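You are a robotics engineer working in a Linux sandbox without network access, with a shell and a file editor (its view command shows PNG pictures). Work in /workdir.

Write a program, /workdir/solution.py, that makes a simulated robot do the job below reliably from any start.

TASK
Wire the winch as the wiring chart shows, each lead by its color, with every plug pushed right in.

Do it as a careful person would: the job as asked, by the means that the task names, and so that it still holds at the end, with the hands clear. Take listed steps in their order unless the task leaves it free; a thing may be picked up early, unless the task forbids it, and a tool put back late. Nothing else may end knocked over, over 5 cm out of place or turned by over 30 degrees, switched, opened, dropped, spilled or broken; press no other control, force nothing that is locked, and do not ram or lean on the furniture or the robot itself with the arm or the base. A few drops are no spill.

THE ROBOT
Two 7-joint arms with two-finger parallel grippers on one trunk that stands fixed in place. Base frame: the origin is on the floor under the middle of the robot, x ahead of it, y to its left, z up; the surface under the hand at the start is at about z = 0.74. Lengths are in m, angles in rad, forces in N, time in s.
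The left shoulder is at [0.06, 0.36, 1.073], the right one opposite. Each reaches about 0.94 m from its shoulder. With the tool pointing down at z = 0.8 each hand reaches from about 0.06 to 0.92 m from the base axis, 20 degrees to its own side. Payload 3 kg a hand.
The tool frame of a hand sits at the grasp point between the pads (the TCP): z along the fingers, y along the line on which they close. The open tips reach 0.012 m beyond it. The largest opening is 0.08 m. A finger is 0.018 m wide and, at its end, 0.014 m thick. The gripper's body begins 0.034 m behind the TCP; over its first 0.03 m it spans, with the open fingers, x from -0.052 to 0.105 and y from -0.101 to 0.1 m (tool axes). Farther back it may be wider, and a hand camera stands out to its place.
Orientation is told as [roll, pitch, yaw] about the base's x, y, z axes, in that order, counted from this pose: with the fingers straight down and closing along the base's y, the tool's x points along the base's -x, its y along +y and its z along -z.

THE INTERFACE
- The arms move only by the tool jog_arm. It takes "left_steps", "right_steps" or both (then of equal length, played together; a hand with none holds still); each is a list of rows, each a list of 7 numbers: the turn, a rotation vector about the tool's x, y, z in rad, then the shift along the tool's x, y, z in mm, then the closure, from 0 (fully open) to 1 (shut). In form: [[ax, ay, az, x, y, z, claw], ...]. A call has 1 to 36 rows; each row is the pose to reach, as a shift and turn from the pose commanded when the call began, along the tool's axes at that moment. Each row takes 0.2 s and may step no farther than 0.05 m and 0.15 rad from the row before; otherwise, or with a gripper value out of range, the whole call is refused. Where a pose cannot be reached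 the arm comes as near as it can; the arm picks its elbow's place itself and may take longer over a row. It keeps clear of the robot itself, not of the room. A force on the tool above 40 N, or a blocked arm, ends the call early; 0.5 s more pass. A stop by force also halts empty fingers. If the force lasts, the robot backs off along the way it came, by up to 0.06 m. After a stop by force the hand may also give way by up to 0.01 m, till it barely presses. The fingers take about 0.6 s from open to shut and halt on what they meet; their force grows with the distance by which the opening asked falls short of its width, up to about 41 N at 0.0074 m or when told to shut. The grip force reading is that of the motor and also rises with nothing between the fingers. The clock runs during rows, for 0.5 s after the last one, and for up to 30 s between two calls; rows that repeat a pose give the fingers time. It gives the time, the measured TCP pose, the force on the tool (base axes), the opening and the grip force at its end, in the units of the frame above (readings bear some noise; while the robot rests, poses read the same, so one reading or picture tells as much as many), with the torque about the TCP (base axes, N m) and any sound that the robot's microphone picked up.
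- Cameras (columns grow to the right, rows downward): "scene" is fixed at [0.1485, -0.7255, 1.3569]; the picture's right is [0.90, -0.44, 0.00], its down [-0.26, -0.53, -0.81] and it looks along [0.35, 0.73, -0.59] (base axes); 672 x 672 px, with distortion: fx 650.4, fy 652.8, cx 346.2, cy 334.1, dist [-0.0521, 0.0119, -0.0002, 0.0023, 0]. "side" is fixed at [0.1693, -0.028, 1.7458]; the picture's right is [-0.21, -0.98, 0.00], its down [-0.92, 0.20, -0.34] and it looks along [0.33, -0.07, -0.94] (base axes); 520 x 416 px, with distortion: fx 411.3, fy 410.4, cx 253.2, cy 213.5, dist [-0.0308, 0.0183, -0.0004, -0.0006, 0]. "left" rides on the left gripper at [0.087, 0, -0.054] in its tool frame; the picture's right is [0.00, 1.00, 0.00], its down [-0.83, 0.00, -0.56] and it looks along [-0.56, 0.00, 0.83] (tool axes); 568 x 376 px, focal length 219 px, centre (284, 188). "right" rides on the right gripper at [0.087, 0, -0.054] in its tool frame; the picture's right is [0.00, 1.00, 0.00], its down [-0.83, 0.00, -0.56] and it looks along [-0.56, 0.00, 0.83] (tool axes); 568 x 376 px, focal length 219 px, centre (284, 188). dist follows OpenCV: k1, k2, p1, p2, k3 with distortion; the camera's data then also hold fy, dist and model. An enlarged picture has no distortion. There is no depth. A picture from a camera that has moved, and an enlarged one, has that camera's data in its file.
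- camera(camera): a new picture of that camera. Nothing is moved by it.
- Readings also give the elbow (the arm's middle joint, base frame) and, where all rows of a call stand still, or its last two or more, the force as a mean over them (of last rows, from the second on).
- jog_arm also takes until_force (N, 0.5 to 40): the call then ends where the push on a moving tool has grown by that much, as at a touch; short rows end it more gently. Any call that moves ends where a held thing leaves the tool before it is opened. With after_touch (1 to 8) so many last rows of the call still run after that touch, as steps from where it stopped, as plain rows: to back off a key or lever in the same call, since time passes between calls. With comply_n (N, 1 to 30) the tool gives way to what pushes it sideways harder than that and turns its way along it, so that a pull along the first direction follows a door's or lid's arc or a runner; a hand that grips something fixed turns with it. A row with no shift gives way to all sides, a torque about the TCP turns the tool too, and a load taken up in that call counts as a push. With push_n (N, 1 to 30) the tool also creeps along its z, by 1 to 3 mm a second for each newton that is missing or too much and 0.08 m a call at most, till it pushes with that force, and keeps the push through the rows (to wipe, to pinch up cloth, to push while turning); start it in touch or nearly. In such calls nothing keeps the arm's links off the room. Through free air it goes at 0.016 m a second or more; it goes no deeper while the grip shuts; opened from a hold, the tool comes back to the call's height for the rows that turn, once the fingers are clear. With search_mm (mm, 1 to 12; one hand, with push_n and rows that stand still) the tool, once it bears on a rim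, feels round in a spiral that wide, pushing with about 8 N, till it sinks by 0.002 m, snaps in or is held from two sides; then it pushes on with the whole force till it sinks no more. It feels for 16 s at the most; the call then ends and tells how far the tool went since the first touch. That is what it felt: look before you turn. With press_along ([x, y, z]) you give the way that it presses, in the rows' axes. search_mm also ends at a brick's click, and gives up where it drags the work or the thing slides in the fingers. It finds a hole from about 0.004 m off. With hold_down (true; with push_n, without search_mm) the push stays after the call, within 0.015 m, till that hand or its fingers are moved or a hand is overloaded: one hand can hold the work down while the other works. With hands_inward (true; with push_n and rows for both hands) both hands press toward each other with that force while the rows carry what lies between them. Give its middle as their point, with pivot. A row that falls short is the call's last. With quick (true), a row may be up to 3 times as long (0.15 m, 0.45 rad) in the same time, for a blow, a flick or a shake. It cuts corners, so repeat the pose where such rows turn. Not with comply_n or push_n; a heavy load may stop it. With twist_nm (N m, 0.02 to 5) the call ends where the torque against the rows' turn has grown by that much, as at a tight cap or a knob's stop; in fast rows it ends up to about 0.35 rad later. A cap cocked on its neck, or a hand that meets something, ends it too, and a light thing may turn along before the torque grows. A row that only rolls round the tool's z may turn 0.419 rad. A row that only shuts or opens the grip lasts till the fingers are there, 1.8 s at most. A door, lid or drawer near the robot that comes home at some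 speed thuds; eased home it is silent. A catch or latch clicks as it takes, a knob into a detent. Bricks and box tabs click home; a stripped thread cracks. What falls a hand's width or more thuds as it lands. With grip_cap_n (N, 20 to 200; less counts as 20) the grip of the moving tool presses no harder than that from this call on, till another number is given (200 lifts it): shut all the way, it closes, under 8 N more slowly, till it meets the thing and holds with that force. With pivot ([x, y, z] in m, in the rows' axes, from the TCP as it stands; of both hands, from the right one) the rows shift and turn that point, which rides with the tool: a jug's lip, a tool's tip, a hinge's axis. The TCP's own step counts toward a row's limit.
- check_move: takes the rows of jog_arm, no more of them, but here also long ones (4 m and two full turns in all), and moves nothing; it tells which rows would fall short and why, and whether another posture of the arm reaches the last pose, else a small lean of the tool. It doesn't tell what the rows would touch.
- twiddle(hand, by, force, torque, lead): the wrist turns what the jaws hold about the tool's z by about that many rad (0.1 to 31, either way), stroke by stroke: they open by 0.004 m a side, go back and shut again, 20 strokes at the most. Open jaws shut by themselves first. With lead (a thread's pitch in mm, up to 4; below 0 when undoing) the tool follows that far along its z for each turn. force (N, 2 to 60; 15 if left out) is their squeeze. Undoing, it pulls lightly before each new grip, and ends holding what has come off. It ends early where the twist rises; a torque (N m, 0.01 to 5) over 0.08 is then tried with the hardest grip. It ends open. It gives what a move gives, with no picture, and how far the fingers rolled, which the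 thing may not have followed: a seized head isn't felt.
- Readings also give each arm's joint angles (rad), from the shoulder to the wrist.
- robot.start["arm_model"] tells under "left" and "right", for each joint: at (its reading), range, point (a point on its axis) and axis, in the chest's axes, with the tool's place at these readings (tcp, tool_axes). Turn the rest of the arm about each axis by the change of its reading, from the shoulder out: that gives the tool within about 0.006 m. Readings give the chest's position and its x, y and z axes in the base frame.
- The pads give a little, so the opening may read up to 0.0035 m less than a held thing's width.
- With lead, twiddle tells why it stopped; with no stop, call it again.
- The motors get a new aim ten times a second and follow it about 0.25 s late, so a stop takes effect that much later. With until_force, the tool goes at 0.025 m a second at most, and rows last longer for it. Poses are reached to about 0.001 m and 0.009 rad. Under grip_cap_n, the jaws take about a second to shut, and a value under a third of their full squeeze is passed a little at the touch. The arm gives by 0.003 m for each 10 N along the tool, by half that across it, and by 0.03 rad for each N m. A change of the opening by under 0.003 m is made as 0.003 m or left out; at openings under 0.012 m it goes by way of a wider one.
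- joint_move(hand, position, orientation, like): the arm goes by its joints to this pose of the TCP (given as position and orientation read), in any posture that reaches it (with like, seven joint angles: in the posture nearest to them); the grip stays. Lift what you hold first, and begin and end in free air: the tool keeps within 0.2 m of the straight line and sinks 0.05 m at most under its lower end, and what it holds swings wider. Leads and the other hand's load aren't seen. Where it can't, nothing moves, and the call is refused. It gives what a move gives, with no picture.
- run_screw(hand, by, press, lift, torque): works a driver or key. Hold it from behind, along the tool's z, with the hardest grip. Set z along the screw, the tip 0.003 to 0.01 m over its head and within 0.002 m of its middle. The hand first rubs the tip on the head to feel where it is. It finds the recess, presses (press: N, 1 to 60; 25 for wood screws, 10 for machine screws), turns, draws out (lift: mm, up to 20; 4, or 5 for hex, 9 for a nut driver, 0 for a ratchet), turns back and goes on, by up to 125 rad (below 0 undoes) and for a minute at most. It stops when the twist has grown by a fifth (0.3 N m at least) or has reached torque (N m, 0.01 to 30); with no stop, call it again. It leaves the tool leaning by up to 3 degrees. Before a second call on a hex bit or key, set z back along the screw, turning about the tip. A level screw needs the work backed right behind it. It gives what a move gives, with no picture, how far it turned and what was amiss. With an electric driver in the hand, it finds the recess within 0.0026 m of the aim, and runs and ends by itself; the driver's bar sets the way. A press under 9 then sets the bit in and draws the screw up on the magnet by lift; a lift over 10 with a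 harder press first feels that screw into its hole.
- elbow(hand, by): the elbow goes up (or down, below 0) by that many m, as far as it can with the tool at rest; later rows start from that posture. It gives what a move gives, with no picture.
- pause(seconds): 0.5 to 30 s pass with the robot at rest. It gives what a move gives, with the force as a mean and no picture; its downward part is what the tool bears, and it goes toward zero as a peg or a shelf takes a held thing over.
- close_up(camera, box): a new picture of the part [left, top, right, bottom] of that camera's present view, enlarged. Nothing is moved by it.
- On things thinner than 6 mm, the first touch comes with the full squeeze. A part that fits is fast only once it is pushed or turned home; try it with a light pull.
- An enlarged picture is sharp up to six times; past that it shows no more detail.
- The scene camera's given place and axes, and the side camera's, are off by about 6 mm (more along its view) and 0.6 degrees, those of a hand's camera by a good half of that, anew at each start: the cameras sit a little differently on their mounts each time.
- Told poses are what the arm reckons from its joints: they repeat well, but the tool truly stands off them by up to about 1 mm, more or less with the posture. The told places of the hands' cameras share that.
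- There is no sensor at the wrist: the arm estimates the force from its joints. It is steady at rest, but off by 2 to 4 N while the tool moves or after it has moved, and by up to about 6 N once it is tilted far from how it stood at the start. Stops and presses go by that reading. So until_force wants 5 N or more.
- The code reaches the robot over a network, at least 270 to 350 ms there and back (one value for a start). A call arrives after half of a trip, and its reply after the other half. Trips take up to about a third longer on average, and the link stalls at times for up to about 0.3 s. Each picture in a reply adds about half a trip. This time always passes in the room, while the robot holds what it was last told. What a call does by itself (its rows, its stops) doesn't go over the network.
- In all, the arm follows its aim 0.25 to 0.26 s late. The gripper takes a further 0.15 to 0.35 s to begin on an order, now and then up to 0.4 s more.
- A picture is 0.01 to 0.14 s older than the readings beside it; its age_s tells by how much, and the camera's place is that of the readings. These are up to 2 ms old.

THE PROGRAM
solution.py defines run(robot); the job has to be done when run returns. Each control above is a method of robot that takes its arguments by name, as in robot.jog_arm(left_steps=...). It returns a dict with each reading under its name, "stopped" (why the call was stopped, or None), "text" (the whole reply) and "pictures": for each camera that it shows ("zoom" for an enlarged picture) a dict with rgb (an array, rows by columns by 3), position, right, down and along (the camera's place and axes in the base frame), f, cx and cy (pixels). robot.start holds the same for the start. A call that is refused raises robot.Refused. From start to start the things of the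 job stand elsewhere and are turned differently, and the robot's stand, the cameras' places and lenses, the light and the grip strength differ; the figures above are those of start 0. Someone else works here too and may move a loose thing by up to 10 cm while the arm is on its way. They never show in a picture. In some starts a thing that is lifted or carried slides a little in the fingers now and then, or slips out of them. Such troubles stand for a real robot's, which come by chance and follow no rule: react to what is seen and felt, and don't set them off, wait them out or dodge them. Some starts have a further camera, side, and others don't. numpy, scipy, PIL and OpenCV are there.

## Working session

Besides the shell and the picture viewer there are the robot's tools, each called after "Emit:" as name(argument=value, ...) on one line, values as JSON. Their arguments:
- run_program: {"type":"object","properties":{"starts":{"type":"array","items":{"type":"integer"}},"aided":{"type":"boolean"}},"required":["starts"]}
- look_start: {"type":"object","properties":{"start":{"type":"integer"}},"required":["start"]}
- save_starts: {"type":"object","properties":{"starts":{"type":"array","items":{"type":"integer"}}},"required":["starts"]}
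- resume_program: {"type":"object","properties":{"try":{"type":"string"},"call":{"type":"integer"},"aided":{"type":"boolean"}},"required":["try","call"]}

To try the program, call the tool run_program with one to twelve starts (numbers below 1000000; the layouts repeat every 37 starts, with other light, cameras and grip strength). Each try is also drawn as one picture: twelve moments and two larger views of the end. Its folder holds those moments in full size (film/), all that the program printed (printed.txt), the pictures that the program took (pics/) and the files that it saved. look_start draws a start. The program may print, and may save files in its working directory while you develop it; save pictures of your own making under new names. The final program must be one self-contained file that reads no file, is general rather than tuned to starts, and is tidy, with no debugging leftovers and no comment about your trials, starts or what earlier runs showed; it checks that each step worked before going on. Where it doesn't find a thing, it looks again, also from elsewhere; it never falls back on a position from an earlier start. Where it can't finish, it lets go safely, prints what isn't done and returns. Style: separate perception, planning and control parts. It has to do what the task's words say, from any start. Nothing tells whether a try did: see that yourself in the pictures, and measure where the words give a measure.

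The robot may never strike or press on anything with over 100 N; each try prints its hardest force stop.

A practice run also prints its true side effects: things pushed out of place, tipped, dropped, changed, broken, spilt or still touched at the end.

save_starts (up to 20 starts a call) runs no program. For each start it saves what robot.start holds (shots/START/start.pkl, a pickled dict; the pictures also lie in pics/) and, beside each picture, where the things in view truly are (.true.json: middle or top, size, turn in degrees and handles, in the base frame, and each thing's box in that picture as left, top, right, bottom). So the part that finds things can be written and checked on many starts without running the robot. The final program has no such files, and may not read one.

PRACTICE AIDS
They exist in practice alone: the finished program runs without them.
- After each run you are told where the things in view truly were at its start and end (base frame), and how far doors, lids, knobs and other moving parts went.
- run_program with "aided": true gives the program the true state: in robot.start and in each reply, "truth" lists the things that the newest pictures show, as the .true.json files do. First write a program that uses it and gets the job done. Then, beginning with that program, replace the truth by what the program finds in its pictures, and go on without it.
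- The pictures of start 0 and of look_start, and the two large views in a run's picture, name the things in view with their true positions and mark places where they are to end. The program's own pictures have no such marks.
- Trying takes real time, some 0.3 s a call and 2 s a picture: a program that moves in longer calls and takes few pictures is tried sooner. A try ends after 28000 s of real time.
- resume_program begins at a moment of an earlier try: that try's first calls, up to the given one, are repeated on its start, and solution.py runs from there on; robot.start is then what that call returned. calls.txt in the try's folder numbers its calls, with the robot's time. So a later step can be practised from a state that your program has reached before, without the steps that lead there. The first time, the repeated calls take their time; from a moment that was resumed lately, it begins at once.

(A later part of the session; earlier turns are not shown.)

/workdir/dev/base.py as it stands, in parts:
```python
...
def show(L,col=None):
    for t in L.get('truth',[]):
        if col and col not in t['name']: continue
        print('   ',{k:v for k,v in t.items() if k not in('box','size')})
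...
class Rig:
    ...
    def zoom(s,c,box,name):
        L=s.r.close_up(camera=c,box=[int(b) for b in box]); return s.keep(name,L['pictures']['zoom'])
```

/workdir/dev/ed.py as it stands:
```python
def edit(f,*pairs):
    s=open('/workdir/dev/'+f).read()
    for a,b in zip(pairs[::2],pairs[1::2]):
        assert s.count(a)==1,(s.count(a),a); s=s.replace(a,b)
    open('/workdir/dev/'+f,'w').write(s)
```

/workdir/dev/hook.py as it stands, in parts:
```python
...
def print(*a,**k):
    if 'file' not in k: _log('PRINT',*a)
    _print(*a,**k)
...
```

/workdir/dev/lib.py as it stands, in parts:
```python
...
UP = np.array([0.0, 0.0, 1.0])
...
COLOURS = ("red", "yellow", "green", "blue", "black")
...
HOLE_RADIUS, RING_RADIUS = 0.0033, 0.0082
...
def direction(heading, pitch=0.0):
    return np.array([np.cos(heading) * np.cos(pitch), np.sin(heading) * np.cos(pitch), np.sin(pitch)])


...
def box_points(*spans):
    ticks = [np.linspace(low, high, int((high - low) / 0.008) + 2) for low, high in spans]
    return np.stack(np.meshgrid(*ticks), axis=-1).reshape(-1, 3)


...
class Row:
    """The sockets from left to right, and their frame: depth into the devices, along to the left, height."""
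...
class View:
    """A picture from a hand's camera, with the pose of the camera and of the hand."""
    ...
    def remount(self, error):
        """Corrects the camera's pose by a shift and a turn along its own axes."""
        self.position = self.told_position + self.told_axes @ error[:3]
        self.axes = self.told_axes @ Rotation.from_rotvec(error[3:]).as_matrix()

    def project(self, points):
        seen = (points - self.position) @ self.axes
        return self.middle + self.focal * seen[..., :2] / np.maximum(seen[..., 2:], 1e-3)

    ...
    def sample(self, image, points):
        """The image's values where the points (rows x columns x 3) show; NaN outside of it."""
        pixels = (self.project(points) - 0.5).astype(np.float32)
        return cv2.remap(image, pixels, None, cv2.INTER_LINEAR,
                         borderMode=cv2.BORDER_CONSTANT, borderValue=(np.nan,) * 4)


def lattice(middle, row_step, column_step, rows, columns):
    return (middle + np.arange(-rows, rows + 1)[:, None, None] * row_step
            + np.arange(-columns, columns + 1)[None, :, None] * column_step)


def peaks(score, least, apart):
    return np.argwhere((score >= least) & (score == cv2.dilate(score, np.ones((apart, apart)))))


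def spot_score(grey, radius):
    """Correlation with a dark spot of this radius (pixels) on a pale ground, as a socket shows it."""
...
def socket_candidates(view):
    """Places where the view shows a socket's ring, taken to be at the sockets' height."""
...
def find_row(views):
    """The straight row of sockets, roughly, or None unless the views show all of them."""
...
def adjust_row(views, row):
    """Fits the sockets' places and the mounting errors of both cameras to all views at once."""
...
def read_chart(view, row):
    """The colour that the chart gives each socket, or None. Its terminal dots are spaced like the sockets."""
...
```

```bash
cd /workdir && ls runs/035_start973076/pics | grep png | tr '\n' ' '; python3 - <<'E'
import glob,json
from PIL import Image, ImageDraw
fs=sorted(glob.glob('runs/035_start973076/pics/*zoom.png'))[-7:]
fs=[f for f in fs]
sheet=Image.new('RGB',(1800,3*400))
for i,f in enumerate(fs):
    im=Image.open(f).convert('RGB'); print(f,im.size); im.thumbnail((600,400)); ImageDraw.Draw(im).text((3,3),f.split('/')[-1],fill='white'); sheet.paste(im,(600*(i%3),400*(i//3)))
sheet.save('v/chart973076.png')
E
sed -n 1,330p solution.py
```

```text
000_left.png 000_right.png 000_scene.png 000_side.png 002_zoom.png 003_zoom.png 005_zoom.png 006_zoom.png 009_zoom.png 011_zoom.png 014_zoom.png 016_zoom.png 020_zoom.png 023_zoom.png 025_zoom.png 028_zoom.png 030_zoom.png runs/035_start973076/pics/014_zoom.png (568, 376)
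runs/035_start973076/pics/016_zoom.png (568, 376)
runs/035_start973076/pics/020_zoom.png (568, 376)
runs/035_start973076/pics/023_zoom.png (568, 376)
runs/035_start973076/pics/025_zoom.png (568, 376)
runs/035_start973076/pics/028_zoom.png (568, 376)
runs/035_start973076/pics/030_zoom.png (568, 376)
"""Wire the winch: read the chart, then plug each coloured lead into its two sockets.

Three parts: perception (pictures to sockets, wiring and plugs), planning (order of the work,
grasps, postures and clearance) and control (arm moves, each followed by a check).
Lengths are in metres, angles in radians, forces in newtons.
"""
from contextlib import suppress
from dataclasses import dataclass, replace
from functools import partial
from itertools import product

import cv2
import numpy as np
from scipy.optimize import least_squares
from scipy.spatial.transform import Rotation

UP = np.array([0.0, 0.0, 1.0])
TABLE_Z = 0.74
COLOURS = ("red", "yellow", "green", "blue", "black")

# A socket: its height, and the radii of its dark hole and of the pale ring round it.
SOCKET_Z = TABLE_Z + 0.042
HOLE_RADIUS, RING_RADIUS = 0.0033, 0.0082

# A plug along its axis, from its middle: end of the boot, barrel from heel to collar, tip of the pin.
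BOOT, HEEL, COLLAR, TIP = -0.036, -0.026, 0.006, 0.036
BARREL_RADIUS, PIN_RADIUS = 0.0075, 0.003
LYING_Z = TABLE_Z + BARREL_RADIUS


def unit(vector):
    return vector / np.linalg.norm(vector, axis=-1, keepdims=True)


def direction(heading, pitch=0.0):
    return np.array([np.cos(heading) * np.cos(pitch), np.sin(heading) * np.cos(pitch), np.sin(pitch)])


def wrap(angle):
    return (angle + np.pi) % (2 * np.pi) - np.pi


def around(point, *half_sizes):
    """The corners of a box round a point."""
    return point + np.stack(np.meshgrid(*[(-half, half) for half in half_sizes]), axis=-1).reshape(-1, 3)


def box_points(*spans):
    ticks = [np.linspace(low, high, int((high - low) / 0.008) + 2) for low, high in spans]
    return np.stack(np.meshgrid(*ticks), axis=-1).reshape(-1, 3)


HAND_POINTS = np.vstack([box_points((-0.022, 0.022), (-0.101, 0.101), (-0.06, -0.035)),
                         box_points((-0.032, 0.032), (-0.101, 0.101), (-0.10, -0.06)),
                         box_points((-0.052, -0.029), (-0.03, 0.03), (-0.082, -0.046)),
                         box_points((0.077, 0.105), (-0.018, 0.018), (-0.08, -0.047))])


def finger_points(opening):
    """Points that fill each of the two fingers, in the tool's axes."""
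    finger = np.vstack([box_points((-0.009, 0.009), (0, 0.014), (-0.008, 0.012)),
                        box_points((-0.01, 0.01), (0.004, 0.026), (-0.034, -0.02))]) + [0, opening / 2, 0]
    return finger, finger * [1, -1, 1]


@dataclass
class Plug:
    colour: str
    centre: np.ndarray
    heading: float
    pitch: float = 0.0
    score: float = 0.0

    @property
    def axis(self):
        return direction(self.heading, self.pitch)

    def at(self, distance):
        return self.centre + np.multiply.outer(distance, self.axis)


class Row:
    """The sockets from left to right, and their frame: depth into the devices, along to the left, height."""

    def __init__(self, sockets, heading):
        self.heading = heading
        self.inward = direction(heading)
        self.left = np.cross(UP, self.inward)
        self.sockets = sockets[np.argsort(-sockets @ self.left)]
        self.origin = sockets.mean(axis=0) * [1, 1, 0]
        self.places = self.along(self.sockets)

    def depth(self, points):
        return (points - self.origin) @ self.inward

    def along(self, points):
        return (points - self.origin) @ self.left

    def point(self, depth, along, height):
        return self.origin + depth * self.inward + along * self.left + height * UP


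# ---------------------------------------------------------------------------------------------
# Perception
# ---------------------------------------------------------------------------------------------

HUES = {"red": 1, "yellow": 47, "green": 130, "blue": 222}


class View:
    """A picture from a hand's camera, with the pose of the camera and of the hand."""

    def __init__(self, picture, hand, tool, opening):
        self.hand, self.tool, self.opening = hand, tool, opening
        self.rgb = np.asarray(picture["rgb"], np.float32)
        self.focal, self.middle = picture["f"], np.array([picture["cx"], picture["cy"]])
        self.told_position = np.array(picture["position"])
        self.told_axes = np.array([picture["right"], picture["down"], picture["along"]]).T
        self.remount(np.zeros(6))

    def remount(self, error):
        """Corrects the camera's pose by a shift and a turn along its own axes."""
        self.position = self.told_position + self.told_axes @ error[:3]
        self.axes = self.told_axes @ Rotation.from_rotvec(error[3:]).as_matrix()

    def project(self, points):
        seen = (points - self.position) @ self.axes
        return self.middle + self.focal * seen[..., :2] / np.maximum(seen[..., 2:], 1e-3)

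    def at_height(self, pixel, height):
        ray = self.axes @ np.append((pixel - self.middle) / self.focal, 1.0)
        return self.position + ray * (height - self.position[2]) / ray[2]

    def sample(self, image, points):
        """The image's values where the points (rows x columns x 3) show; NaN outside of it."""
        pixels = (self.project(points) - 0.5).astype(np.float32)
        return cv2.remap(image, pixels, None, cv2.INTER_LINEAR,
                         borderMode=cv2.BORDER_CONSTANT, borderValue=(np.nan,) * 4)


def lattice(middle, row_step, column_step, rows, columns):
    return (middle + np.arange(-rows, rows + 1)[:, None, None] * row_step
            + np.arange(-columns, columns + 1)[None, :, None] * column_step)


def peaks(score, least, apart):
    return np.argwhere((score >= least) & (score == cv2.dilate(score, np.ones((apart, apart)))))


def spot_score(grey, radius):
    """Correlation with a dark spot of this radius (pixels) on a pale ground, as a socket shows it."""
    outer = radius * RING_RADIUS / HOLE_RADIUS
    span = np.arange(-np.ceil(outer), np.ceil(outer) + 1)
    distance = np.hypot(*np.meshgrid(span, span))
    weight = (distance <= outer) / np.sum(distance <= outer)
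    shape = np.clip((distance / radius - 1) / 0.6, -0.5, 0.5)
    shape -= np.sum(shape * weight)
    shape /= np.sqrt(np.sum(shape ** 2 * weight))
    unseen = cv2.filter2D(np.isnan(grey).astype(np.float32), -1, weight) > 1e-4
    grey = np.nan_to_num(grey)
    variance = cv2.filter2D(grey ** 2, -1, weight) - cv2.filter2D(grey, -1, weight) ** 2
    score = cv2.filter2D(grey, -1, shape * weight) / np.sqrt(np.abs(variance) + 64)
    return np.where(unseen, np.float32(0), score)


def socket_candidates(view):
    """Places where the view shows a socket's ring, taken to be at the sockets' height."""
    grey, step = view.rgb.mean(axis=2), 0.001
    for ahead in np.arange(0.45, 1.0, 0.03):
        face = lattice(np.array([ahead, view.position[1], SOCKET_Z]), step * UP, np.array([0, step, 0]), 35, 500)
        for cell in peaks(spot_score(view.sample(grey, face), HOLE_RADIUS / step), 0.8, 9):
            place = view.at_height(view.project(face[tuple(cell)]), SOCKET_Z)
            if abs(place[0] - ahead) < 0.02:
                yield place


def find_row(views):
    """The straight row of sockets, roughly, or None unless the views show all of them."""
    found = np.array([place for view in views for place in socket_candidates(view)])
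    best = []
    for first in found:
        for second in found[found[:, 1] > first[1] + 0.15]:
            inward = np.cross(unit(second - first), UP)
            members = []
            for place in found[np.abs((found - first) @ inward) < 0.015]:
                if all(np.linalg.norm(place - other) > 0.028 for other in members):
                    members.append(place)
            best = max(best, members, key=len)
    if len(best) != 2 * len(COLOURS):
        return None
    best = np.array(best)
    return Row(best, -np.arctan(np.polyfit(best[:, 1], best[:, 0], 1)[0]))


def socket_pixel(view, row, socket, reach):
    """Where the view shows the hole of a socket that is expected within reach of a place, or None."""
    step = 0.0004
    cells = int((reach + RING_RADIUS) / step) + 3
    face = lattice(socket, step * UP, step * row.left, cells, cells)
    score = spot_score(view.sample(view.rgb.mean(axis=2), face), HOLE_RADIUS / step)
    spots = [(i, j) for i, j in peaks(score, 0.8, 9) if np.linalg.norm(face[i, j] - socket) < reach]
    if not spots:
        return None
    i, j = max(spots, key=lambda cell: score[cell])
    up, left = ((a - c) / (2 * (a - 2 * b + c) - 1e-9) for a, b, c in (score[i - 1:i + 2, j], score[i, j - 1:j + 2]))
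    return view.project(face[i, j] + step * (up * UP + left * row.left))


def adjust_row(views, row):
    """Fits the sockets' places and the mounting errors of both cameras to all views at once."""
    mounts = np.zeros(12)
    spread = np.tile([0.003] * 3 + [0.006] * 3, 2)
    for reach in (0.018, 0.005):
        sightings = [(view, index, pixel) for view in views for index, socket in enumerate(row.sockets)
                     if (pixel := socket_pixel(view, row, socket, reach)) is not None]

        def misfit(values):
            heading, sockets = values[12], values[13:].reshape(-1, 3)
            for view in views:
                view.remount(values[:6] if view.hand == "left" else values[6:12])
            misses = [(view.project(sockets[index]) - pixel) / view.focal
                      * np.linalg.norm(sockets[index] - view.position) for view, index, pixel in sightings]
            off_line = (sockets - sockets.mean(axis=0)) @ np.array([direction(heading), UP]).T
            return np.r_[np.ravel(misses) / 0.0005, off_line.ravel() / 0.0003, values[:12] / spread,
                         (sockets - row.sockets).ravel() / 0.02]

        values = least_squares(misfit, np.r_[mounts, row.heading, row.sockets.ravel()],
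                               loss="soft_l1", x_scale=0.001).x
        misfit(values)
        mounts, row = values[:12], Row(values[13:].reshape(-1, 3), values[12])
    return row, {"left": mounts[:6], "right": mounts[6:]}


def colour_name(rgb):
    """The name of a colour that is given as a share of white."""
    hue, saturation, value = cv2.cvtColor(np.float32(rgb).reshape(1, 1, 3), cv2.COLOR_RGB2HSV)[0, 0]
    if saturation * value < 0.15:
        return "black"
    return min(HUES, key=lambda name: abs(wrap(np.radians(hue - HUES[name]))))


def read_chart(view, row):
    """The colour that the chart gives each socket, or None. Its terminal dots are spaced like the sockets."""
    shares = (row.places - row.places[0]) / (row.places[-1] - row.places[0])
    lines = []
    for radius in (3, 4, 5.5, 7.5):
        score = spot_score(view.rgb.min(axis=2), radius)
        near = cv2.dilate(score, np.ones((3, 3)))
        dots = peaks(score, 0.65, 7)
        for first in dots:
            drop, width = (dots - first).T
            for last in dots[(width > 25 * radius) & (np.abs(drop) < 0.1 * width)]:
                line = np.rint(first + shares[:, None] * (last - first)).astype(int)
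                lines.append((near[tuple(line.T)].min(), int(2 * radius), line))
    for score, margin, line in sorted(lines, key=lambda entry: -entry[0]):
        if score < 0.55:
            break
        names = []
        for i, j in line:
            ink, paper = (cv2.getRectSubPix(view.rgb, (size, size), (float(j), float(i))).reshape(-1, 3)
                          for size in (3, 2 * margin + 1))
            names.append(colour_name(np.median(ink, axis=0) / np.percentile(paper, 70, axis=0)))
        if all(names.count(colour) == 2 for colour in COLOURS):
            return names
    return None


def ramp(values, zero, one):
    return np.clip((values - zero) / (one - zero), 0, 1)


def balanced(view):
    """The picture as a share of the table's colour, which is the commonest pale colour in it."""
    pixels = view.rgb[::4, ::4].reshape(-1, 3)
    low, high = pixels.min(axis=1), pixels.max(axis=1)
    pale = pixels[(low >= min(0.6, np.median(low / (high + 1))) * high) & (high >= np.median(high))]
    return (view.rgb + 2) / np.median(pale, axis=0)


def colour_map(rgb, colour):
    """How well each pixel of a balanced picture matches a lead's colour, from 0 to 1."""
    hue, saturation, value = cv2.split(cv2.cvtColor(rgb, cv2.COLOR_RGB2HSV))
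    if colour == "black":
        return ramp(value, 0.62, 0.42) * ramp(saturation, 0.35, 0.2)
    return ramp(saturation, 0.18, 0.4) * ramp(np.abs((hue - HUES[colour] + 180) % 360 - 180), 25, 12)


def flank(places, radii):
    """Points on a plug: place along the axis, offset across it, bulge toward the camera, and the edge's normal."""
    return [(place, radius, 0, 0, 1) for place, radius in np.broadcast(places, radii)]


def rim(place, radius, degrees, outward=1):
    """Points as those of a flank, on a circle round the axis at these angles from the camera's side of it."""
    return [(place, radius * np.sin(angle), radius * np.cos(angle), outward, 0) for angle in np.radians(degrees)]


def both_sides(points):
    return np.vstack([points, np.multiply(points, [1, -1, 1, 1, -1])])


FLAT = TIP - 0.0006     # the flat end of the pin, inside of its chamfer
BOOT_FLANK = flank(np.linspace(BOOT + 0.001, HEEL - 0.003, 4), np.linspace(0.0035, 0.0043, 4))
OUTLINE = both_sides(flank(np.linspace(HEEL + 0.004, COLLAR - 0.002, 8), BARREL_RADIUS) + BOOT_FLANK
                     + flank((TIP - 0.012, TIP - 0.003), PIN_RADIUS) + rim(FLAT, 0.0017, (15, 45))
                     + rim(COLLAR, BARREL_RADIUS, (32, 42, 53)) + rim(COLLAR, 0.001, (90,))
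                     + rim(HEEL, 0.0055, (170, 147, 115), -1) + [(HEEL + 0.0012, 0.0065, 0, -0.62, 0.78)])
EDGES = both_sides(flank(np.linspace(COLLAR + 0.012, TIP - 0.003, 6), PIN_RADIUS) + rim(COLLAR, PIN_RADIUS, (10, 25))
                   + rim(FLAT, 0.0017, (130, 150, 170)) + [(FLAT - 0.0008, 0.0023, 0, 0.7, 0.7)]
                   + rim(COLLAR, BARREL_RADIUS, (8, 20, 32, 44, 56, 68, 115, 130, 145))
                   + flank(np.linspace(0.001, COLLAR - 0.001, 4), BARREL_RADIUS)
                   + rim(HEEL, 0.0055, (15, 40, 60)) + BOOT_FLANK + rim(BOOT, 0.0033, (40, 60)))


class Matcher:
    """Fits and judges plugs of one colour in one view."""

    def __init__(self, view, colour):
        rgb = balanced(view)
        self.view, self.share = view, colour_map(rgb, colour)
        self.ink, self.shades = 1 - rgb.min(axis=2), np.log(view.rgb + 15)
        self.evidence = self.ink + np.ptp(rgb, axis=2) / 2

    def contrast(self, image, model, step, centres, axes, silhouette=False):
        """The image's values inside less those outside of a model's points, for many poses at once."""
        place, offset, bulge, forward, sideways = model.T[..., None]
        rays, axes = (centres - self.view.position)[:, None], axes[:, None]
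        side = unit(np.cross(rays, axes))
        near = np.cross(side, axes) * (np.sign(np.sum(rays * axes, axis=2, keepdims=True) + place) if silhouette else 1)
        points = centres[:, None] + place * axes + offset * side + bulge * near
```

View /workdir/v/chart973076.png

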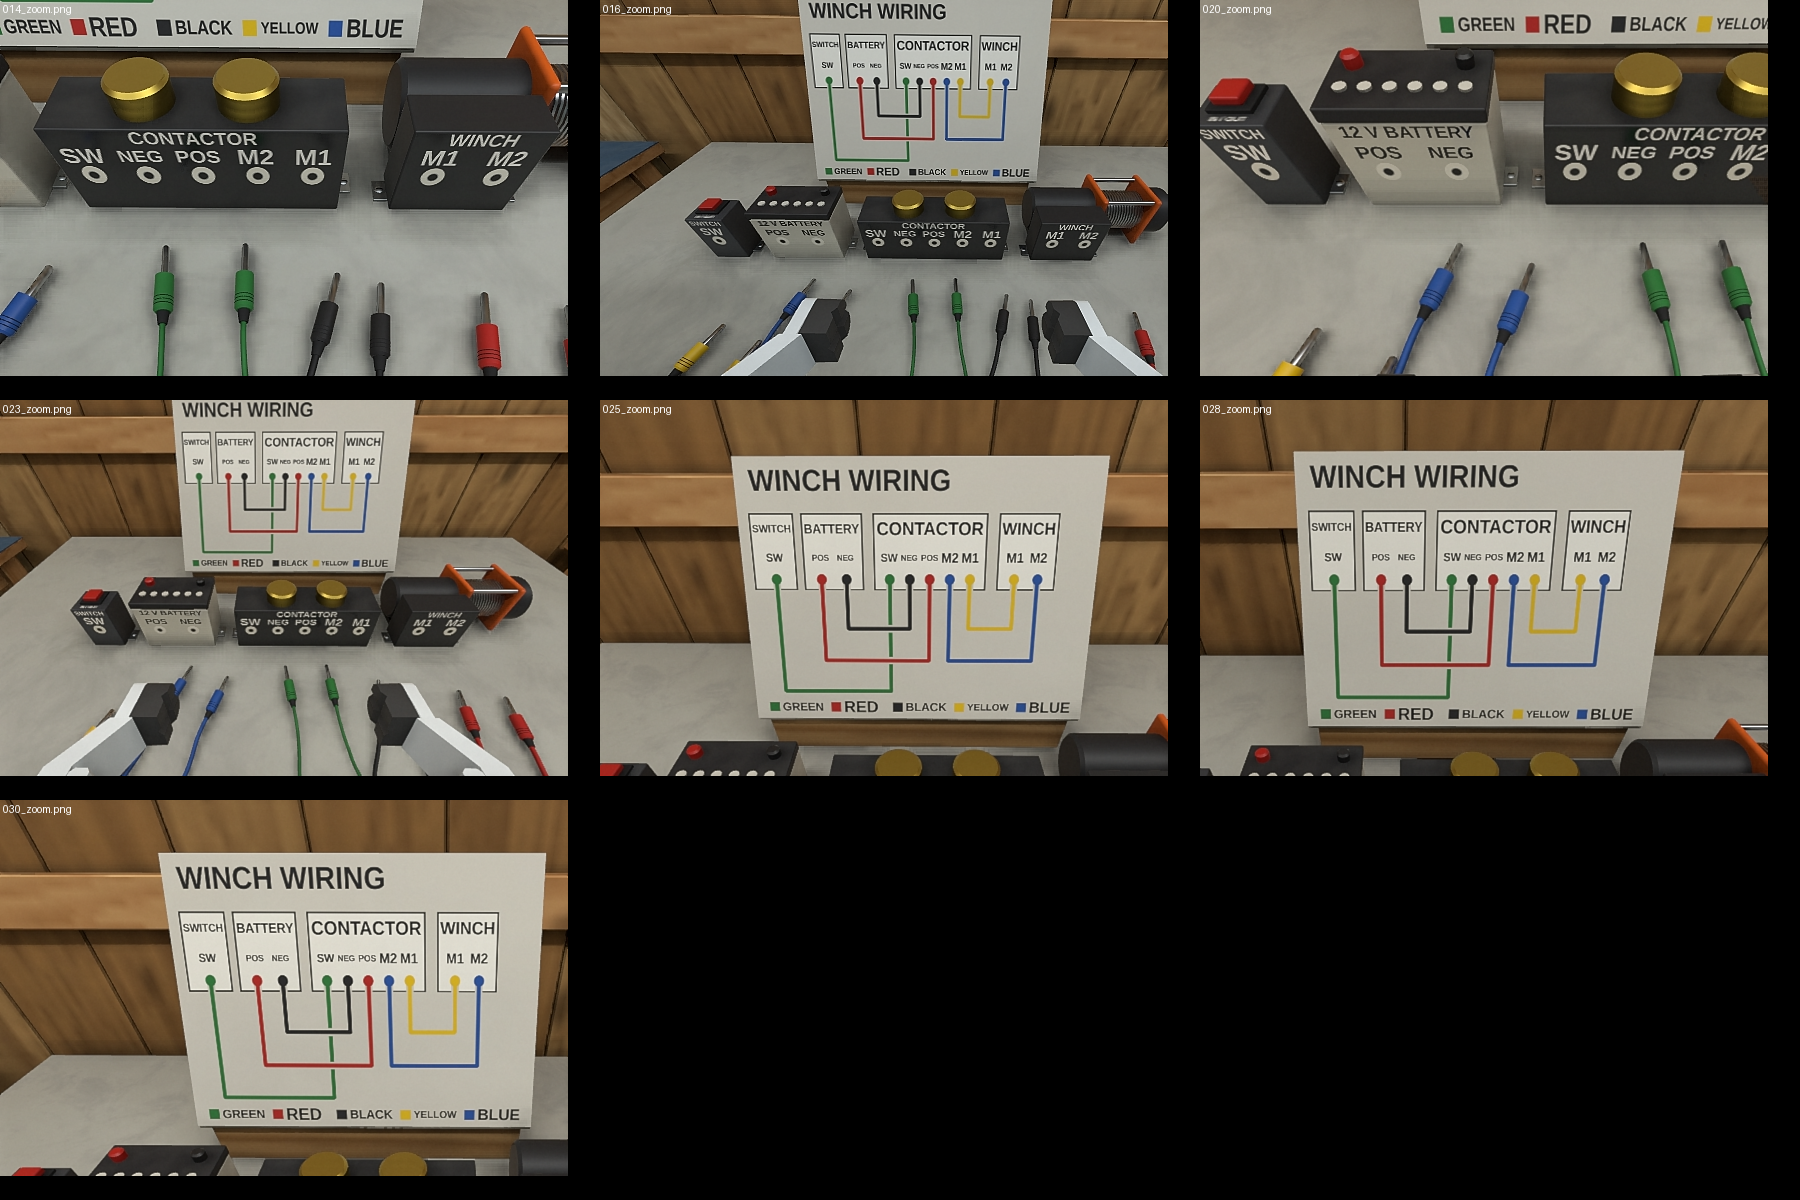

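```bash
cd /workdir/dev && ls; cat ../runs/035_start973076/pics/014_zoom.json; echo; cat ../runs/035_start973076/calls.txt | tr '\n' ';'; cat > surv.py <<'E'
import sys,glob,json,numpy as np
from PIL import Image
import importlib
lib=importlib.import_module(sys.argv[1] if len(sys.argv)>1 and __name__=='__main__' else 'lib')
def load(f,hand):
    j=json.load(open(f[:-4]+'.json')); j['rgb']=np.array(Image.open(f).convert('RGB'))
    return lib.View(j,hand,None,0.08)
def survey_views(d):
    fs=sorted(glob.glob(d+'/pics/*zoom.png'))
    hands=['left','left','right','right','left','right','right','right','left','left']
    return [load(f,h) for f,h in zip(fs,hands)],fs
if __name__=='__main__':
    views,fs=survey_views('/workdir/runs/035_start973076')
    np.set_printoptions(precision=4,suppress=True,linewidth=160)
    for v in views[:4]:
        print(np.array(list(lib.socket_candidates(v))))
    row=lib.find_row(views[:4]); print('rough',row.sockets,row.heading)
    row2,m=lib.adjust_row(views,row); print('fine',row2.sockets,m)
    for f in fs[6:]:
        v=load(f,'left'); print(f[-12:],lib.read_chart(v,row),lib.read_chart(v,row2))
E
python3 surv.py lib
```

```text
G.pkl
a_.py
base.py
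cut.sh
dv.py
e1.py
e10.py
e11.py
e12.py
e2.py
e3.py
e4.py
e5.py
e6.py
e7.py
e8.py
e9.py
ed.py
final_a.txt
force.py
geo.py
hd.py
hook.py
kin.py
lay.json
lg.py
lib.py
m1.py
mk.sh
mont.py
nowary.py
o1.txt
o2.txt
p0.py
p1.py
p2.py
p2_old.py
p2_old.txt
p2_v18.txt
p3.py
p3_old.txt
p3_v18.txt
p4.py
p4_old.txt
p4_v18.txt
repush.py
repush2.py
resume181.py
s1.py
s2.py
s3.py
s4.py
s5.py
snag.py
stops.py
stub.py
sv.py
t1.py
t2.py
t3.py
t9.py
{"position": [0.5698, -0.0747, 1.0022], "right": [0.0022, -1.0, -0.0033], "down": [-0.8777, -0.0004, -0.4792], "along": [0.4792, 0.004, -0.8777], "f": 369.2, "cx": 293.3, "cy": 286.6, "age_s": 0.029}
1 1.3 s jog_arm;2 1.6 s close_up;3 2.1 s close_up;4 3.9 s jog_arm;5 4.2 s close_up;6 4.7 s close_up;7 8.0 s jog_arm;8 8.3 s close_up;9 10.3 s jog_arm;10 10.6 s close_up;11 15.4 s joint_move;12 15.7 s close_up;13 17.6 s joint_move;14 17.9 s close_up;15 22.4 s joint_move;16 27.1 s joint_move;17 27.4 s close_up;18 29.2 s joint_move;19 29.6 s close_up;20 33.1 s joint_move;21 33.4 s close_up;22 35.6 s joint_move;23 36.0 s close_up;24 38.6 s joint_move;25 38.9 s close_up;26 40.5 s jog_arm;27 41.5 s jog_arm;28 45.0 s joint_move;29 47.8 s joint_move;[[ 0.777  -0.0727  0.782 ]
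 [ 0.777  -0.029   0.782 ]
 [ 0.777   0.0147  0.782 ]
 [ 0.777   0.0574  0.782 ]
 [ 0.777   0.1011  0.782 ]
 [ 0.777   0.1953  0.782 ]
 [ 0.777   0.2499  0.782 ]]
[[0.777  0.3482 0.782 ]]
[]
[[ 0.78   -0.2438  0.782 ]
 [ 0.78   -0.1938  0.782 ]
 [ 0.7815 -0.0971  0.782 ]
 [ 0.7815 -0.053   0.782 ]
 [ 0.783  -0.0088  0.782 ]
 [ 0.783   0.0355  0.782 ]
 [ 0.7846  0.0802  0.782 ]]
rough [[ 0.777   0.3482  0.782 ]
 [ 0.777   0.2499  0.782 ]
 [ 0.777   0.1953  0.782 ]
 [ 0.777   0.1011  0.782 ]
 [ 0.777   0.0574  0.782 ]
 [ 0.777   0.0147  0.782 ]
 [ 0.777  -0.029   0.782 ]
 [ 0.777  -0.0727  0.782 ]
 [ 0.78   -0.1938  0.782 ]
 [ 0.78   -0.2438  0.782 ]] 0.00490994049520953
fine [[ 0.7846  0.3559  0.783 ]
 [ 0.7847  0.261   0.7831]
 [ 0.7846  0.2084  0.7831]
 [ 0.7844  0.1173  0.783 ]
 [ 0.7841  0.0758  0.783 ]
 [ 0.7841  0.0355  0.7832]
 [ 0.7842 -0.0076  0.7831]
 [ 0.7843 -0.0503  0.7829]
 [ 0.7839 -0.1891  0.783 ]
 [ 0.7838 -0.2388  0.7829]] {'left': array([ 0.003 , -0.0036,  0.0187, -0.0213,  0.0154, -0.0013]), 'right': array([ 0.0103,  0.0042,  0.0024,  0.0001, -0.0129, -0.0072])}
014_zoom.png None None
016_zoom.png None None
020_zoom.png None None
023_zoom.png None None
025_zoom.png None None
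028_zoom.png None None
030_zoom.png None None
```

```bash
cd /workdir/dev && nproc && head -c 600 lay.json; echo; cat ed.py; grep -n "def find_row" -r p0.py p1.py p2.py p3.py p4.py; cat > sv2.py <<'E'
import glob,json,pickle,numpy as np,os
from multiprocessing import Pool
import surv, lib
def job(d):
    try:
        calls=[l.split()[-1] for l in open(d+'/calls.txt')]
        if calls[:10]!='jog_arm close_up close_up jog_arm close_up close_up jog_arm close_up jog_arm close_up'.split(): return None
        views,fs=surv.survey_views(d)
        if len(views)<10: return None
        row=lib.find_row(views[:4])
        if row is None: return d,None,None,None
        r2,m=lib.adjust_row(views,row)
        return d,row.sockets,r2.sockets,np.r_[m['left'],m['right']]
    except Exception as e: return None
if __name__=='__main__':
    ds=[d for d in sorted(glob.glob('/workdir/runs/0[23]*_start*'))]
    with Pool() as p: R=[r for r in p.map(job,ds) if r]
    pickle.dump(R,open('surveys.pkl','wb'))
    np.set_printoptions(precision=1,suppress=True,linewidth=200)
    seen=set(); M=[]
    for d,a,b,m in R:
        n=d.split('start')[1]
        if n in seen: continue
        seen.add(n)
        if m is None: print(d,'no row'); continue
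        gaps=-np.diff(b[:,1])*1000
        if abs(gaps[3:7].mean()-45)>0.4: print(d[-18:],gaps,m*1000)
        else: M.append(m)
    M=np.array(M).reshape(-1,6)*1000
    print(len(R),len(seen),'std',M.std(0),'max',np.abs(M).max(0),'mean',M.mean(0))
E
OMP_NUM_THREADS=1 python3 sv2.py
```

```text
2
{"0": [0.64, 0.0], "1": [0.79, 0.2], "2": [0.74, 0.15], "3": [0.79, 0.2], "4": [0.74, 0.05], "5": [0.79, 0.15], "6": [0.79, 0.05], "7": [0.69, 0.05], "8": [0.74, 0.15], "9": [0.69, 0.2], "10": [0.74, 0.2], "11": [0.74, 0.05], "12": [0.69, 0.1], "13": [0.79, 0.05], "14": [0.64, 0.0], "15": [0.69, 0.05], "16": [0.69, 0.0], "17": [0.64, 0.05], "18": [0.69, 0.1], "19": [0.79, 0.15], "20": [0.64, 0.05], "21": [0.74, 0.1], "22": [0.79, 0.05], "23": [0.79, 0.15], "24": [0.69, 0.0], "25": [0.69, 0.1], "26": [0.69, 0.1], "27": [0.79, 0.05], "28": [0.69, 0.0], "29": [0.64, 0.1], "30": [0.79, 0.05], "31"
def edit(f,*pairs):
    s=open('/workdir/dev/'+f).read()
    for a,b in zip(pairs[::2],pairs[1::2]):
        assert s.count(a)==1,(s.count(a),a); s=s.replace(a,b)
    open('/workdir/dev/'+f,'w').write(s)
p1.py:75:def find_row(views):
/workdir/runs/021_start181 no row
ns/035_start973076 [ 94.8  52.6  91.2  41.5  40.3  43.1  42.7 138.8  49.7] [  3.   -3.6  18.7 -21.3  15.4  -1.3  10.3   4.2   2.4   0.1 -12.9  -7.2]
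75 67 std [2.  2.2 4.1 3.7 3.6 4.7] max [ 5.4  6.1 11.  11.8 10.1 13. ] mean [ 0.1 -0.2 -0.3 -0.3 -0.1 -2.1]
```

```bash
cd /workdir/dev && cp lib.py lib_a.py && python3 - <<'E'
from ed import edit
edit('p1.py',
'''def find_row(views):
    """The straight row of sockets, roughly, or None unless the views show all of them."""
    found = np.array([place for view in views for place in socket_candidates(view)])
    best = []
''','''def in_line(found):
    """The most of these places that lie apart from one another on a straight line."""
    best = []
''',
'''    if len(best) != 2 * len(COLOURS):
        return None
    best = np.array(best)
    return Row(best, -np.arctan(np.polyfit(best[:, 1], best[:, 0], 1)[0]))
''','''    return np.array(best)


def find_row(views):
    """The straight row of sockets, roughly, or None unless the views show all of them.

    The two cameras are not calibrated yet, so their finds are first shifted to agree on the sockets that both see.
    """
    left, right = (np.reshape([place for view in views if view.hand == hand for place in socket_candidates(view)],
                              (-1, 3)) for hand in ("left", "right"))
    offsets = (left[:, None] - right).reshape(-1, 3)
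    offsets = offsets[np.linalg.norm(offsets, axis=1) < 0.06]
    support = np.sum(np.linalg.norm(offsets[:, None] - offsets, axis=2) < 0.006, axis=1)
    for offset in [*offsets[np.argsort(np.linalg.norm(offsets, axis=1) - support)], np.zeros(3)]:
        sockets = in_line(np.vstack([left - offset / 2, right + offset / 2]))
        if len(sockets) == 2 * len(COLOURS):
            return Row(sockets, -np.arctan(np.polyfit(sockets[:, 1], sockets[:, 0], 1)[0]))
    return None
''')
E
cat p0.py p1.py p2.py p3.py p4.py > lib.py; python3 surv.py lib | tail -22 | cut -c1-200
cat > mc.py <<'E'
import sys,pickle,importlib,json,time,numpy as np
from multiprocessing import Pool
from scipy.spatial.transform import Rotation
import surv
L=importlib.import_module(sys.argv[1]); surv.lib=L
K=float(sys.argv[2]); N=int(sys.argv[3])
SIG=np.array([2,2.2,4.1,3.7,3.6,4.2])/1000
lay=json.load(open('lay.json'))
OFF=np.array([0.295,0.193,0.137,0.04,-0.005,-0.05,-0.095,-0.14,-0.239,-0.291])
WANT='green red black green black red blue yellow yellow blue'.split()
R=[r for r in pickle.load(open('surveys.pkl','rb')) if r[3] is not None and '973076' not in r[0]]
def job(i):
    rng=np.random.default_rng(i)
    d,_,ref,m=R[i%len(R)]
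    views,fs=surv.survey_views(d)
    e={h:rng.normal(size=6)*SIG*K for h in ('left','right')}
    for v in views:
        v.remount((m[:6] if v.hand=='left' else m[6:])-e[v.hand]); v.told_position,v.told_axes=v.position,v.axes; v.remount(np.zeros(6))
    t=time.time()
    row=L.find_row(views[:4])
    if row is None: return i,d,'norow',0,0,0
    rough=np.abs(row.sockets-ref).max()
    out=L.adjust_row(views,row)
    if out is None or out[0] is None: return i,d,'rejected',rough,0,0
    r2=out[0]
    err=np.abs(r2.sockets-ref).max()
    return i,d,'ok' if err<0.002 else 'BAD',rough,err,time.time()-t
if __name__=='__main__':
    with Pool(2) as p: O=p.map(job,range(N))
    for o in O:
        if o[2]!='ok': print(o[0],o[1][-16:],o[2],round(o[3]*1000,1),round(o[4]*1000,1))
    ok=[o for o in O if o[2]=='ok']
    print(sys.argv[1:],{k:sum(o[2]==k for o in O) for k in ('ok','norow','rejected','BAD')},'err mean/max',np.mean([o[4] for o in ok]),max(o[4] for o in ok),'t',np.mean([o[5] for o in ok]))
E
export OMP_NUM_THREADS=1 OPENBLAS_NUM_THREADS=1; time python3 mc.py lib_a 2 148; time python3 mc.py lib 2 148
```

```text
 [ 0.7808  0.0043  0.782 ]
 [ 0.7808 -0.0394  0.782 ]
 [ 0.7808 -0.0831  0.782 ]
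 [ 0.7762 -0.1834  0.782 ]
 [ 0.7762 -0.2334  0.782 ]] -0.0074279973544262795
fine [[ 0.7907  0.348   0.7812]
 [ 0.7907  0.2453  0.7811]
 [ 0.7906  0.1889  0.7811]
 [ 0.7907  0.0915  0.781 ]
 [ 0.7907  0.0462  0.781 ]
 [ 0.7908  0.0009  0.7809]
 [ 0.7907 -0.0444  0.7809]
 [ 0.7907 -0.0895  0.7809]
 [ 0.7906 -0.1891  0.7808]
 [ 0.7906 -0.2414  0.7808]] {'left': array([-0.001 ,  0.0049, -0.0047, -0.0021, -0.0042,  0.0007]), 'right': array([ 0.0004,  0.0022, -0.007 , -0.0047,  0.0013, -0.0062])}
014_zoom.png None None
016_zoom.png ['green', 'red', 'black', 'green', 'black', 'red', 'blue', 'yellow', 'yellow', 'blue'] ['green', 'red', 'black', 'green', 'black', 'red', 'blue', 'yellow', 'yellow', 'blue']
020_zoom.png None None
023_zoom.png ['green', 'red', 'black', 'green', 'black', 'red', 'blue', 'yellow', 'yellow', 'blue'] ['green', 'red', 'black', 'green', 'black', 'red', 'blue', 'yellow', 'yellow', 'blue']
025_zoom.png ['green', 'red', 'black', 'green', 'black', 'red', 'blue', 'yellow', 'yellow', 'blue'] ['green', 'red', 'black', 'green', 'black', 'red', 'blue', 'yellow', 'yellow', 'blue']
028_zoom.png ['green', 'red', 'black', 'green', 'black', 'red', 'blue', 'yellow', 'yellow', 'blue'] ['green', 'red', 'black', 'green', 'black', 'red', 'blue', 'yellow', 'yellow', 'blue']
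030_zoom.png ['green', 'red', 'black', 'green', 'black', 'red', 'blue', 'yellow', 'yellow', 'blue'] ['green', 'red', 'black', 'green', 'black', 'red', 'blue', 'yellow', 'yellow', 'blue']
3 uns/022_start113 norow 0 0
5 uns/022_start206 BAD 20.0 6.6
6 uns/022_start207 BAD 21.1 14.9
11 uns/022_start257 BAD 13.9 3.1
13 uns/024_start115 norow 0 0
18 uns/027_start118 norow 0 0
22 uns/030_start120 norow 0 0
23 uns/030_start121 BAD 26.1 3.3
26 uns/030_start124 norow 0 0
32 uns/030_start130 norow 0 0
34 /031_start305652 BAD 25.2 17.2
35 /031_start313412 norow 0 0
37 /031_start438400 BAD 40.0 49.0
38 /031_start568239 BAD 18.6 48.3
40 /031_start758928 norow 0 0
44 /031_start903045 BAD 22.0 2.9
46 uns/032_start116 BAD 21.7 17.5
47 /032_start840813 norow 0 0
51 /033_start302625 norow 0 0
55 /033_start572391 BAD 34.7 37.0
57 s/033_start66597 norow 0 0
58 /033_start699528 norow 0 0
61 /034_start699528 norow 0 0
63 s/035_start15223 BAD 16.5 4.0
65 /035_start339146 BAD 15.3 42.1
72 /035_start846031 BAD 14.8 35.6
76 uns/022_start113 BAD 22.6 3.3
82 uns/022_start244 BAD 107.3 105.8
90 uns/027_start116 norow 0 0
92 uns/028_start116 BAD 21.8 36.9
93 uns/029_start116 BAD 20.4 5.4
96 uns/030_start121 norow 0 0
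97 uns/030_start122 BAD 96.0 101.8
102 uns/030_start127 norow 0 0
107 /031_start305652 norow 0 0
108 /031_start313412 norow 0 0
115 /031_start840813 BAD 16.4 4.1
119 uns/032_start116 BAD 23.0 34.1
120 /032_start840813 BAD 16.0 4.8
125 /033_start305997 BAD 17.9 6.0
126 /033_start454434 norow 0 0
128 /033_start572391 norow 0 0
135 /035_start114595 norow 0 0
136 s/035_start15223 norow 0 0
137 /035_start193409 norow 0 0
138 /035_start339146 norow 0 0
141 /035_start487593 norow 0 0
142 /035_start657118 norow 0 0
143 /035_start688015 BAD 17.5 28.8
145 /035_start846031 norow 0 0
147 uns/022_start111 norow 0 0
['lib_a', '2', '148'] {'ok': 97, 'norow': 28, 'rejected': 0, 'BAD': 23} err mean/max 0.0001703115933997728 0.0012759279331036044 t 3.7163997974592387
3 uns/022_start113 BAD 24.7 28.6
5 uns/022_start206 BAD 19.8 21.3
13 uns/024_start115 BAD 29.3 41.6
26 uns/030_start124 BAD 25.2 23.7
34 /031_start305652 BAD 40.7 45.3
37 /031_start438400 BAD 34.9 29.0
55 /033_start572391 BAD 26.8 42.0
62 /035_start114595 BAD 10.9 5.2
76 uns/022_start113 BAD 21.2 3.2
78 uns/022_start206 BAD 21.9 34.9
95 uns/030_start120 BAD 29.1 45.1
96 uns/030_start121 BAD 28.6 66.9
107 /031_start305652 BAD 13.7 5.4
108 /031_start313412 BAD 12.2 23.1
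115 /031_start840813 BAD 9.0 4.1
119 uns/032_start116 BAD 18.4 2.7
120 /032_start840813 BAD 15.4 4.7
125 /033_start305997 BAD 16.4 6.1
138 /035_start339146 BAD 13.9 2.5
139 /035_start419131 BAD 13.8 4.4
141 /035_start487593 BAD 14.9 18.6
['lib', '2', '148'] {'ok': 127, 'norow': 0, 'rejected': 0, 'BAD': 21} err mean/max 0.0001883388981989951 0.0019830693077432793 t 3.640674540377039
real	4m22.927s
user	8m13.893s
sys	0m2.865s

real	4m41.831s
user	9m0.956s
sys	0m3.046s
```

```bash
cd /workdir/dev && python3 - <<'E'
from ed import edit
s=open('p1.py').read()
a=s.index('def socket_pixel'); b=s.index('def colour_name')
new='''def hole_pixels(view, row):
    """Where the view shows sockets' holes, on or near the devices' face."""
    step = 0.0004
    ends = row.sockets[[0, -1]]
    face = lattice(ends.mean(axis=0), step * UP, step * row.left, 120, 120 + int(np.ptp(row.places) / 2 / step))
    score = spot_score(view.sample(view.rgb.mean(axis=2), face), HOLE_RADIUS / step)
    holes = []
    for i, j in peaks(score[1:-1, 1:-1], 0.8, 9) + 1:
        up, left = ((a - c) / (2 * (a - 2 * b + c) - 1e-9)
                    for a, b, c in (score[i - 1:i + 2, j], score[i, j - 1:j + 2]))
        holes.append(face[i, j] + step * (up * UP + left * row.left))
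    return view.project(np.reshape(holes, (-1, 3)))


def pair_holes(view, row, reach, tolerance):
    """The view's holes with their sockets. The row is first slid, within reach, to where it fits them best."""
    pixels, shifts = hole_pixels(view, row), box_points(*[(-reach, reach)] * 3)
    misses = (np.linalg.norm(view.project(row.sockets + shifts[:, None])[:, None] - pixels[:, None], axis=3)
              * np.linalg.norm(row.sockets - view.position, axis=1) / view.focal)
    costs = np.minimum(misses.min(axis=2), tolerance).sum(axis=1) + 0.1 * np.linalg.norm(shifts, axis=1)
    return [(view, miss.argmin(), pixel) for pixel, miss in zip(pixels, misses[costs.argmin()])
            if miss.min() < tolerance]


def adjust_row(views, row):
    """Fits the sockets' places and the mounting errors of both cameras to all views at once.

    Gives None unless the fit agrees with nearly all holes that the views show.
    """
    mounts, counts = np.zeros(12), []
    spread = np.tile([0.003] * 3 + [0.006] * 3, 2)
    for reach, tolerance in ((0.04, 0.012), (0, 0.006), (0, 0.002)):
        sightings = [sighting for view in views for sighting in pair_holes(view, row, reach, tolerance)]
        counts.append(np.bincount([index for _, index, _ in sightings], minlength=len(row.sockets)))

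        def misfit(values):
            heading, sockets = values[12], values[13:].reshape(-1, 3)
            for view in views:
                view.remount(values[:6] if view.hand == "left" else values[6:12])
            misses = [(view.project(sockets[index]) - pixel) / view.focal
                      * np.linalg.norm(sockets[index] - view.position) for view, index, pixel in sightings]
            off_line = (sockets - sockets.mean(axis=0)) @ np.array([direction(heading), UP]).T
            return np.r_[np.ravel(misses) / 0.0005, off_line.ravel() / 0.0003, values[:12] / spread,
                         (sockets - row.sockets).ravel() / 0.02]

        values = least_squares(misfit, np.r_[mounts, row.heading, row.sockets.ravel()],
                               loss="soft_l1", x_scale=0.001).x
        misfit(values)
        mounts, row = values[:12], Row(values[13:].reshape(-1, 3), values[12])
    global DBG; DBG = [c.sum() for c in counts], counts[-1].min(), sum(len(hole_pixels(v, row)) for v in views)
    return row, {"left": mounts[:6], "right": mounts[6:]}


'''
open('p1.py','w').write(s[:a]+new+s[b:])
edit('mc.py',"return i,d,'ok' if err<0.002 else 'BAD',rough,err,time.time()-t","return i,d,'ok' if err<0.002 else 'BAD',rough,err,time.time()-t,getattr(L,'DBG',None)",
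"round(o[4]*1000,1))","round(o[4]*1000,1),o[6:])",
"    ok=[o for o in O if o[2]=='ok']\n","    ok=[o for o in O if o[2]=='ok']\n    pickle.dump(O,open('mc_out.pkl','wb'))\n    if ok[0][6]: print('ok: share',sorted(round(o[6][0][-1]/o[6][2],2) for o in ok)[:8],'min sightings',np.bincount([o[6][1] for o in ok]),'holes',min(o[6][2] for o in ok),max(o[6][2] for o in ok))\n")
E
cat p0.py p1.py p2.py p3.py p4.py > lib.py; export OMP_NUM_THREADS=1 OPENBLAS_NUM_THREADS=1; time python3 mc.py lib 2 148
```

```text
3 uns/022_start113 BAD 24.7 52.0 (([np.int64(54), np.int64(54), np.int64(54)], np.int64(1), 54),)
5 uns/022_start206 BAD 19.8 8.9 (([np.int64(53), np.int64(41), np.int64(35)], np.int64(1), 59),)
34 /031_start305652 BAD 40.7 30.4 (([np.int64(55), np.int64(49), np.int64(36)], np.int64(0), 56),)
37 /031_start438400 BAD 34.9 40.2 (([np.int64(53), np.int64(45), np.int64(30)], np.int64(0), 60),)
78 uns/022_start206 BAD 21.9 13.0 (([np.int64(54), np.int64(41), np.int64(35)], np.int64(1), 60),)
95 uns/030_start120 BAD 29.1 44.1 (([np.int64(53), np.int64(44), np.int64(39)], np.int64(1), 54),)
ok: share [np.float64(0.93), np.float64(0.95), np.float64(0.95), np.float64(0.95), np.float64(0.95), np.float64(0.96), np.float64(0.96), np.float64(0.96)] min sightings [  0   0   0   0  14 128] holes 53 63
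['lib', '2', '148'] {'ok': 142, 'norow': 0, 'rejected': 0, 'BAD': 6} err mean/max 0.0001498765392070033 0.0010848513305710128 t 6.052423411691692
real	7m44.259s
user	14m28.755s
sys	0m30.355s
```

```bash
cd /workdir/dev && cat > mc1.py <<'E'
import sys; sys.argv=['x','lib','2','1']
from mc import *
np.set_printoptions(precision=0,suppress=True,linewidth=200)
for i in (3,5,34,37,78,95):
    rng=np.random.default_rng(i)
    d,_,ref,m=R[i%len(R)]
    views,fs=surv.survey_views(d)
    e={h:rng.normal(size=6)*SIG*K for h in ('left','right')}
    for v in views:
        v.remount((m[:6] if v.hand=='left' else m[6:])-e[v.hand]); v.told_position,v.told_axes=v.position,v.axes; v.remount(np.zeros(6))
    print(i,e['left']*1000,e['right']*1000); print(' ref',ref[0,0]*1000,ref[:,1]*1000)
    for h in ('left','right'):
        c=np.array([p for v in views[:4] if v.hand==h for p in L.socket_candidates(v)]); c=c[np.argsort(-c[:,1])]
        print(' ',h,c[:,1]*1000,c[:,0]*1000)
    row=L.find_row(views[:4]); print(' rough',row.sockets[:,1]*1000,row.sockets[:,0]*1000)
E
python3 mc1.py
```

```text
3 [  8. -11.   3.  -4.  -3.  -2.] [-8. -1. -7. 25.  2. -3.]
 ref 739.5946317618345 [ 446.  344.  288.  191.  145.  100.   55.   10.  -90. -142.]
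  left [ 444.  339.  282.  282.  182.  136.   89.   43.   -3. -106.] [753. 753. 753. 753. 753. 753. 753. 753. 753. 754.]
  right [ 112.   67.   21.  -80. -133.] [760. 760. 760. 760. 760.]
 rough [ 433.  328.  271.  171.  125.   78.   32.  -14.  -69. -117.] [756. 756. 756. 756. 756. 756. 756. 756. 756. 758.]
5 [-3. -6. -2.  3.  8.  1.] [ -2.  -3.   6.  12.   2. -10.]
 ref 738.7893234275456 [ 394.  293.  237.  140.   95.   50.    5.  -39. -138. -190.]
  left [396. 292. 292. 235. 136.  90.  44.  -3. -49.] [751. 753. 753. 753. 753. 753. 754. 754. 754.]
  right [ 117.  117.   69.   69.   22.   22.  -25.  -26. -130. -131. -185.] [763. 763. 763. 763. 761. 762. 762. 761. 760. 760. 758.]
 rough [ 386.  283.  226.  127.   80.   34.  -12.  -59. -121. -176.] [756. 758. 758. 758. 758. 759. 759. 759. 755. 753.]
34 [-0. -6. 21.  4.  5. -2.] [ 0.  1.  2. -5.  4.  4.]
 ref 690.7483861926886 [ 398.  295.  239.  142.   96.   51.    6.  -39. -139. -191.]
  left [404. 404. 294. 294. 294. 294. 234. 233. 130. 129.  80.  80.  32. -16. -64.] [702. 702. 702. 702. 701. 701. 701. 701. 701. 701. 701. 701. 701. 699. 699.]
  right [  46.    1.  -44. -143. -194.] [684. 684. 684. 684. 685.]
 rough [ 388.  278.  218.  114.   65.   16.  -31.  -80. -127. -178.] [694. 694. 692. 692. 692. 692. 691. 691. 692. 694.]
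37 [  4.  -2. -11.   5.   7.   4.] [-10.  -7.   5.  11. -11.   8.]
 ref 687.2534447256381 [ 293.  191.  135.   38.   -6.  -51.  -96. -141. -239. -291.]
  left [286. 186. 131.  34. -12. -57.] [694. 695. 695. 696. 697. 697.]
  right [  67.   67.   21.   20.  -25.  -26.  -72.  -72. -119. -119. -222. -222. -276. -277. -277. -277.] [701. 701. 702. 702. 703. 703. 705. 704. 706. 705. 708. 708. 709. 710. 710. 709.]
 rough [ 280.  180.  125.   73.   27.  -19.  -64. -113. -216. -271.] [697. 698. 698. 698. 699. 700. 700. 703. 705. 707.]
78 [-3.  2. -3. -8.  5. -3.] [ 0.  3. 21. -4.  4.  7.]
 ref 738.7893234275456 [ 394.  293.  237.  140.   95.   50.    5.  -39. -138. -190.]
  left [392. 392. 292. 292. 292. 292. 237. 237. 142. 142.  99.  99.  55.  54.  10.  10. -34.] [731. 731. 731. 731. 731. 731. 731. 731. 731. 731. 731. 731. 731. 731. 731. 731. 731.]
  right [ 103.   57.   12.  -34.  -34. -135. -136. -189. -189.] [729. 729. 731. 731. 731. 732. 732. 734. 734.]
 rough [ 373.  273.  218.  123.   80.   35.   -9.  -54. -116. -170.] [730. 730. 730. 730. 730. 730. 730. 730. 733. 734.]
95 [-1. -1. 17.  1. -4. 12.] [ 3.  1.  5. -8.  0. -1.]
 ref 689.5609338836156 [496. 394. 338. 241. 196. 150. 105.  60. -39. -91.]
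  left [505. 400. 342. 241. 195. 147. 100.  52. -53.] [685. 688. 689. 690. 691. 692. 692. 694. 696.]
  right [ 55. -44. -96.] [682. 682. 682.]
 rough [484. 379. 321. 220. 173. 126.  78.  31. -23. -74.] [678. 681. 682. 683. 684. 685. 685. 687. 689. 689.]
```

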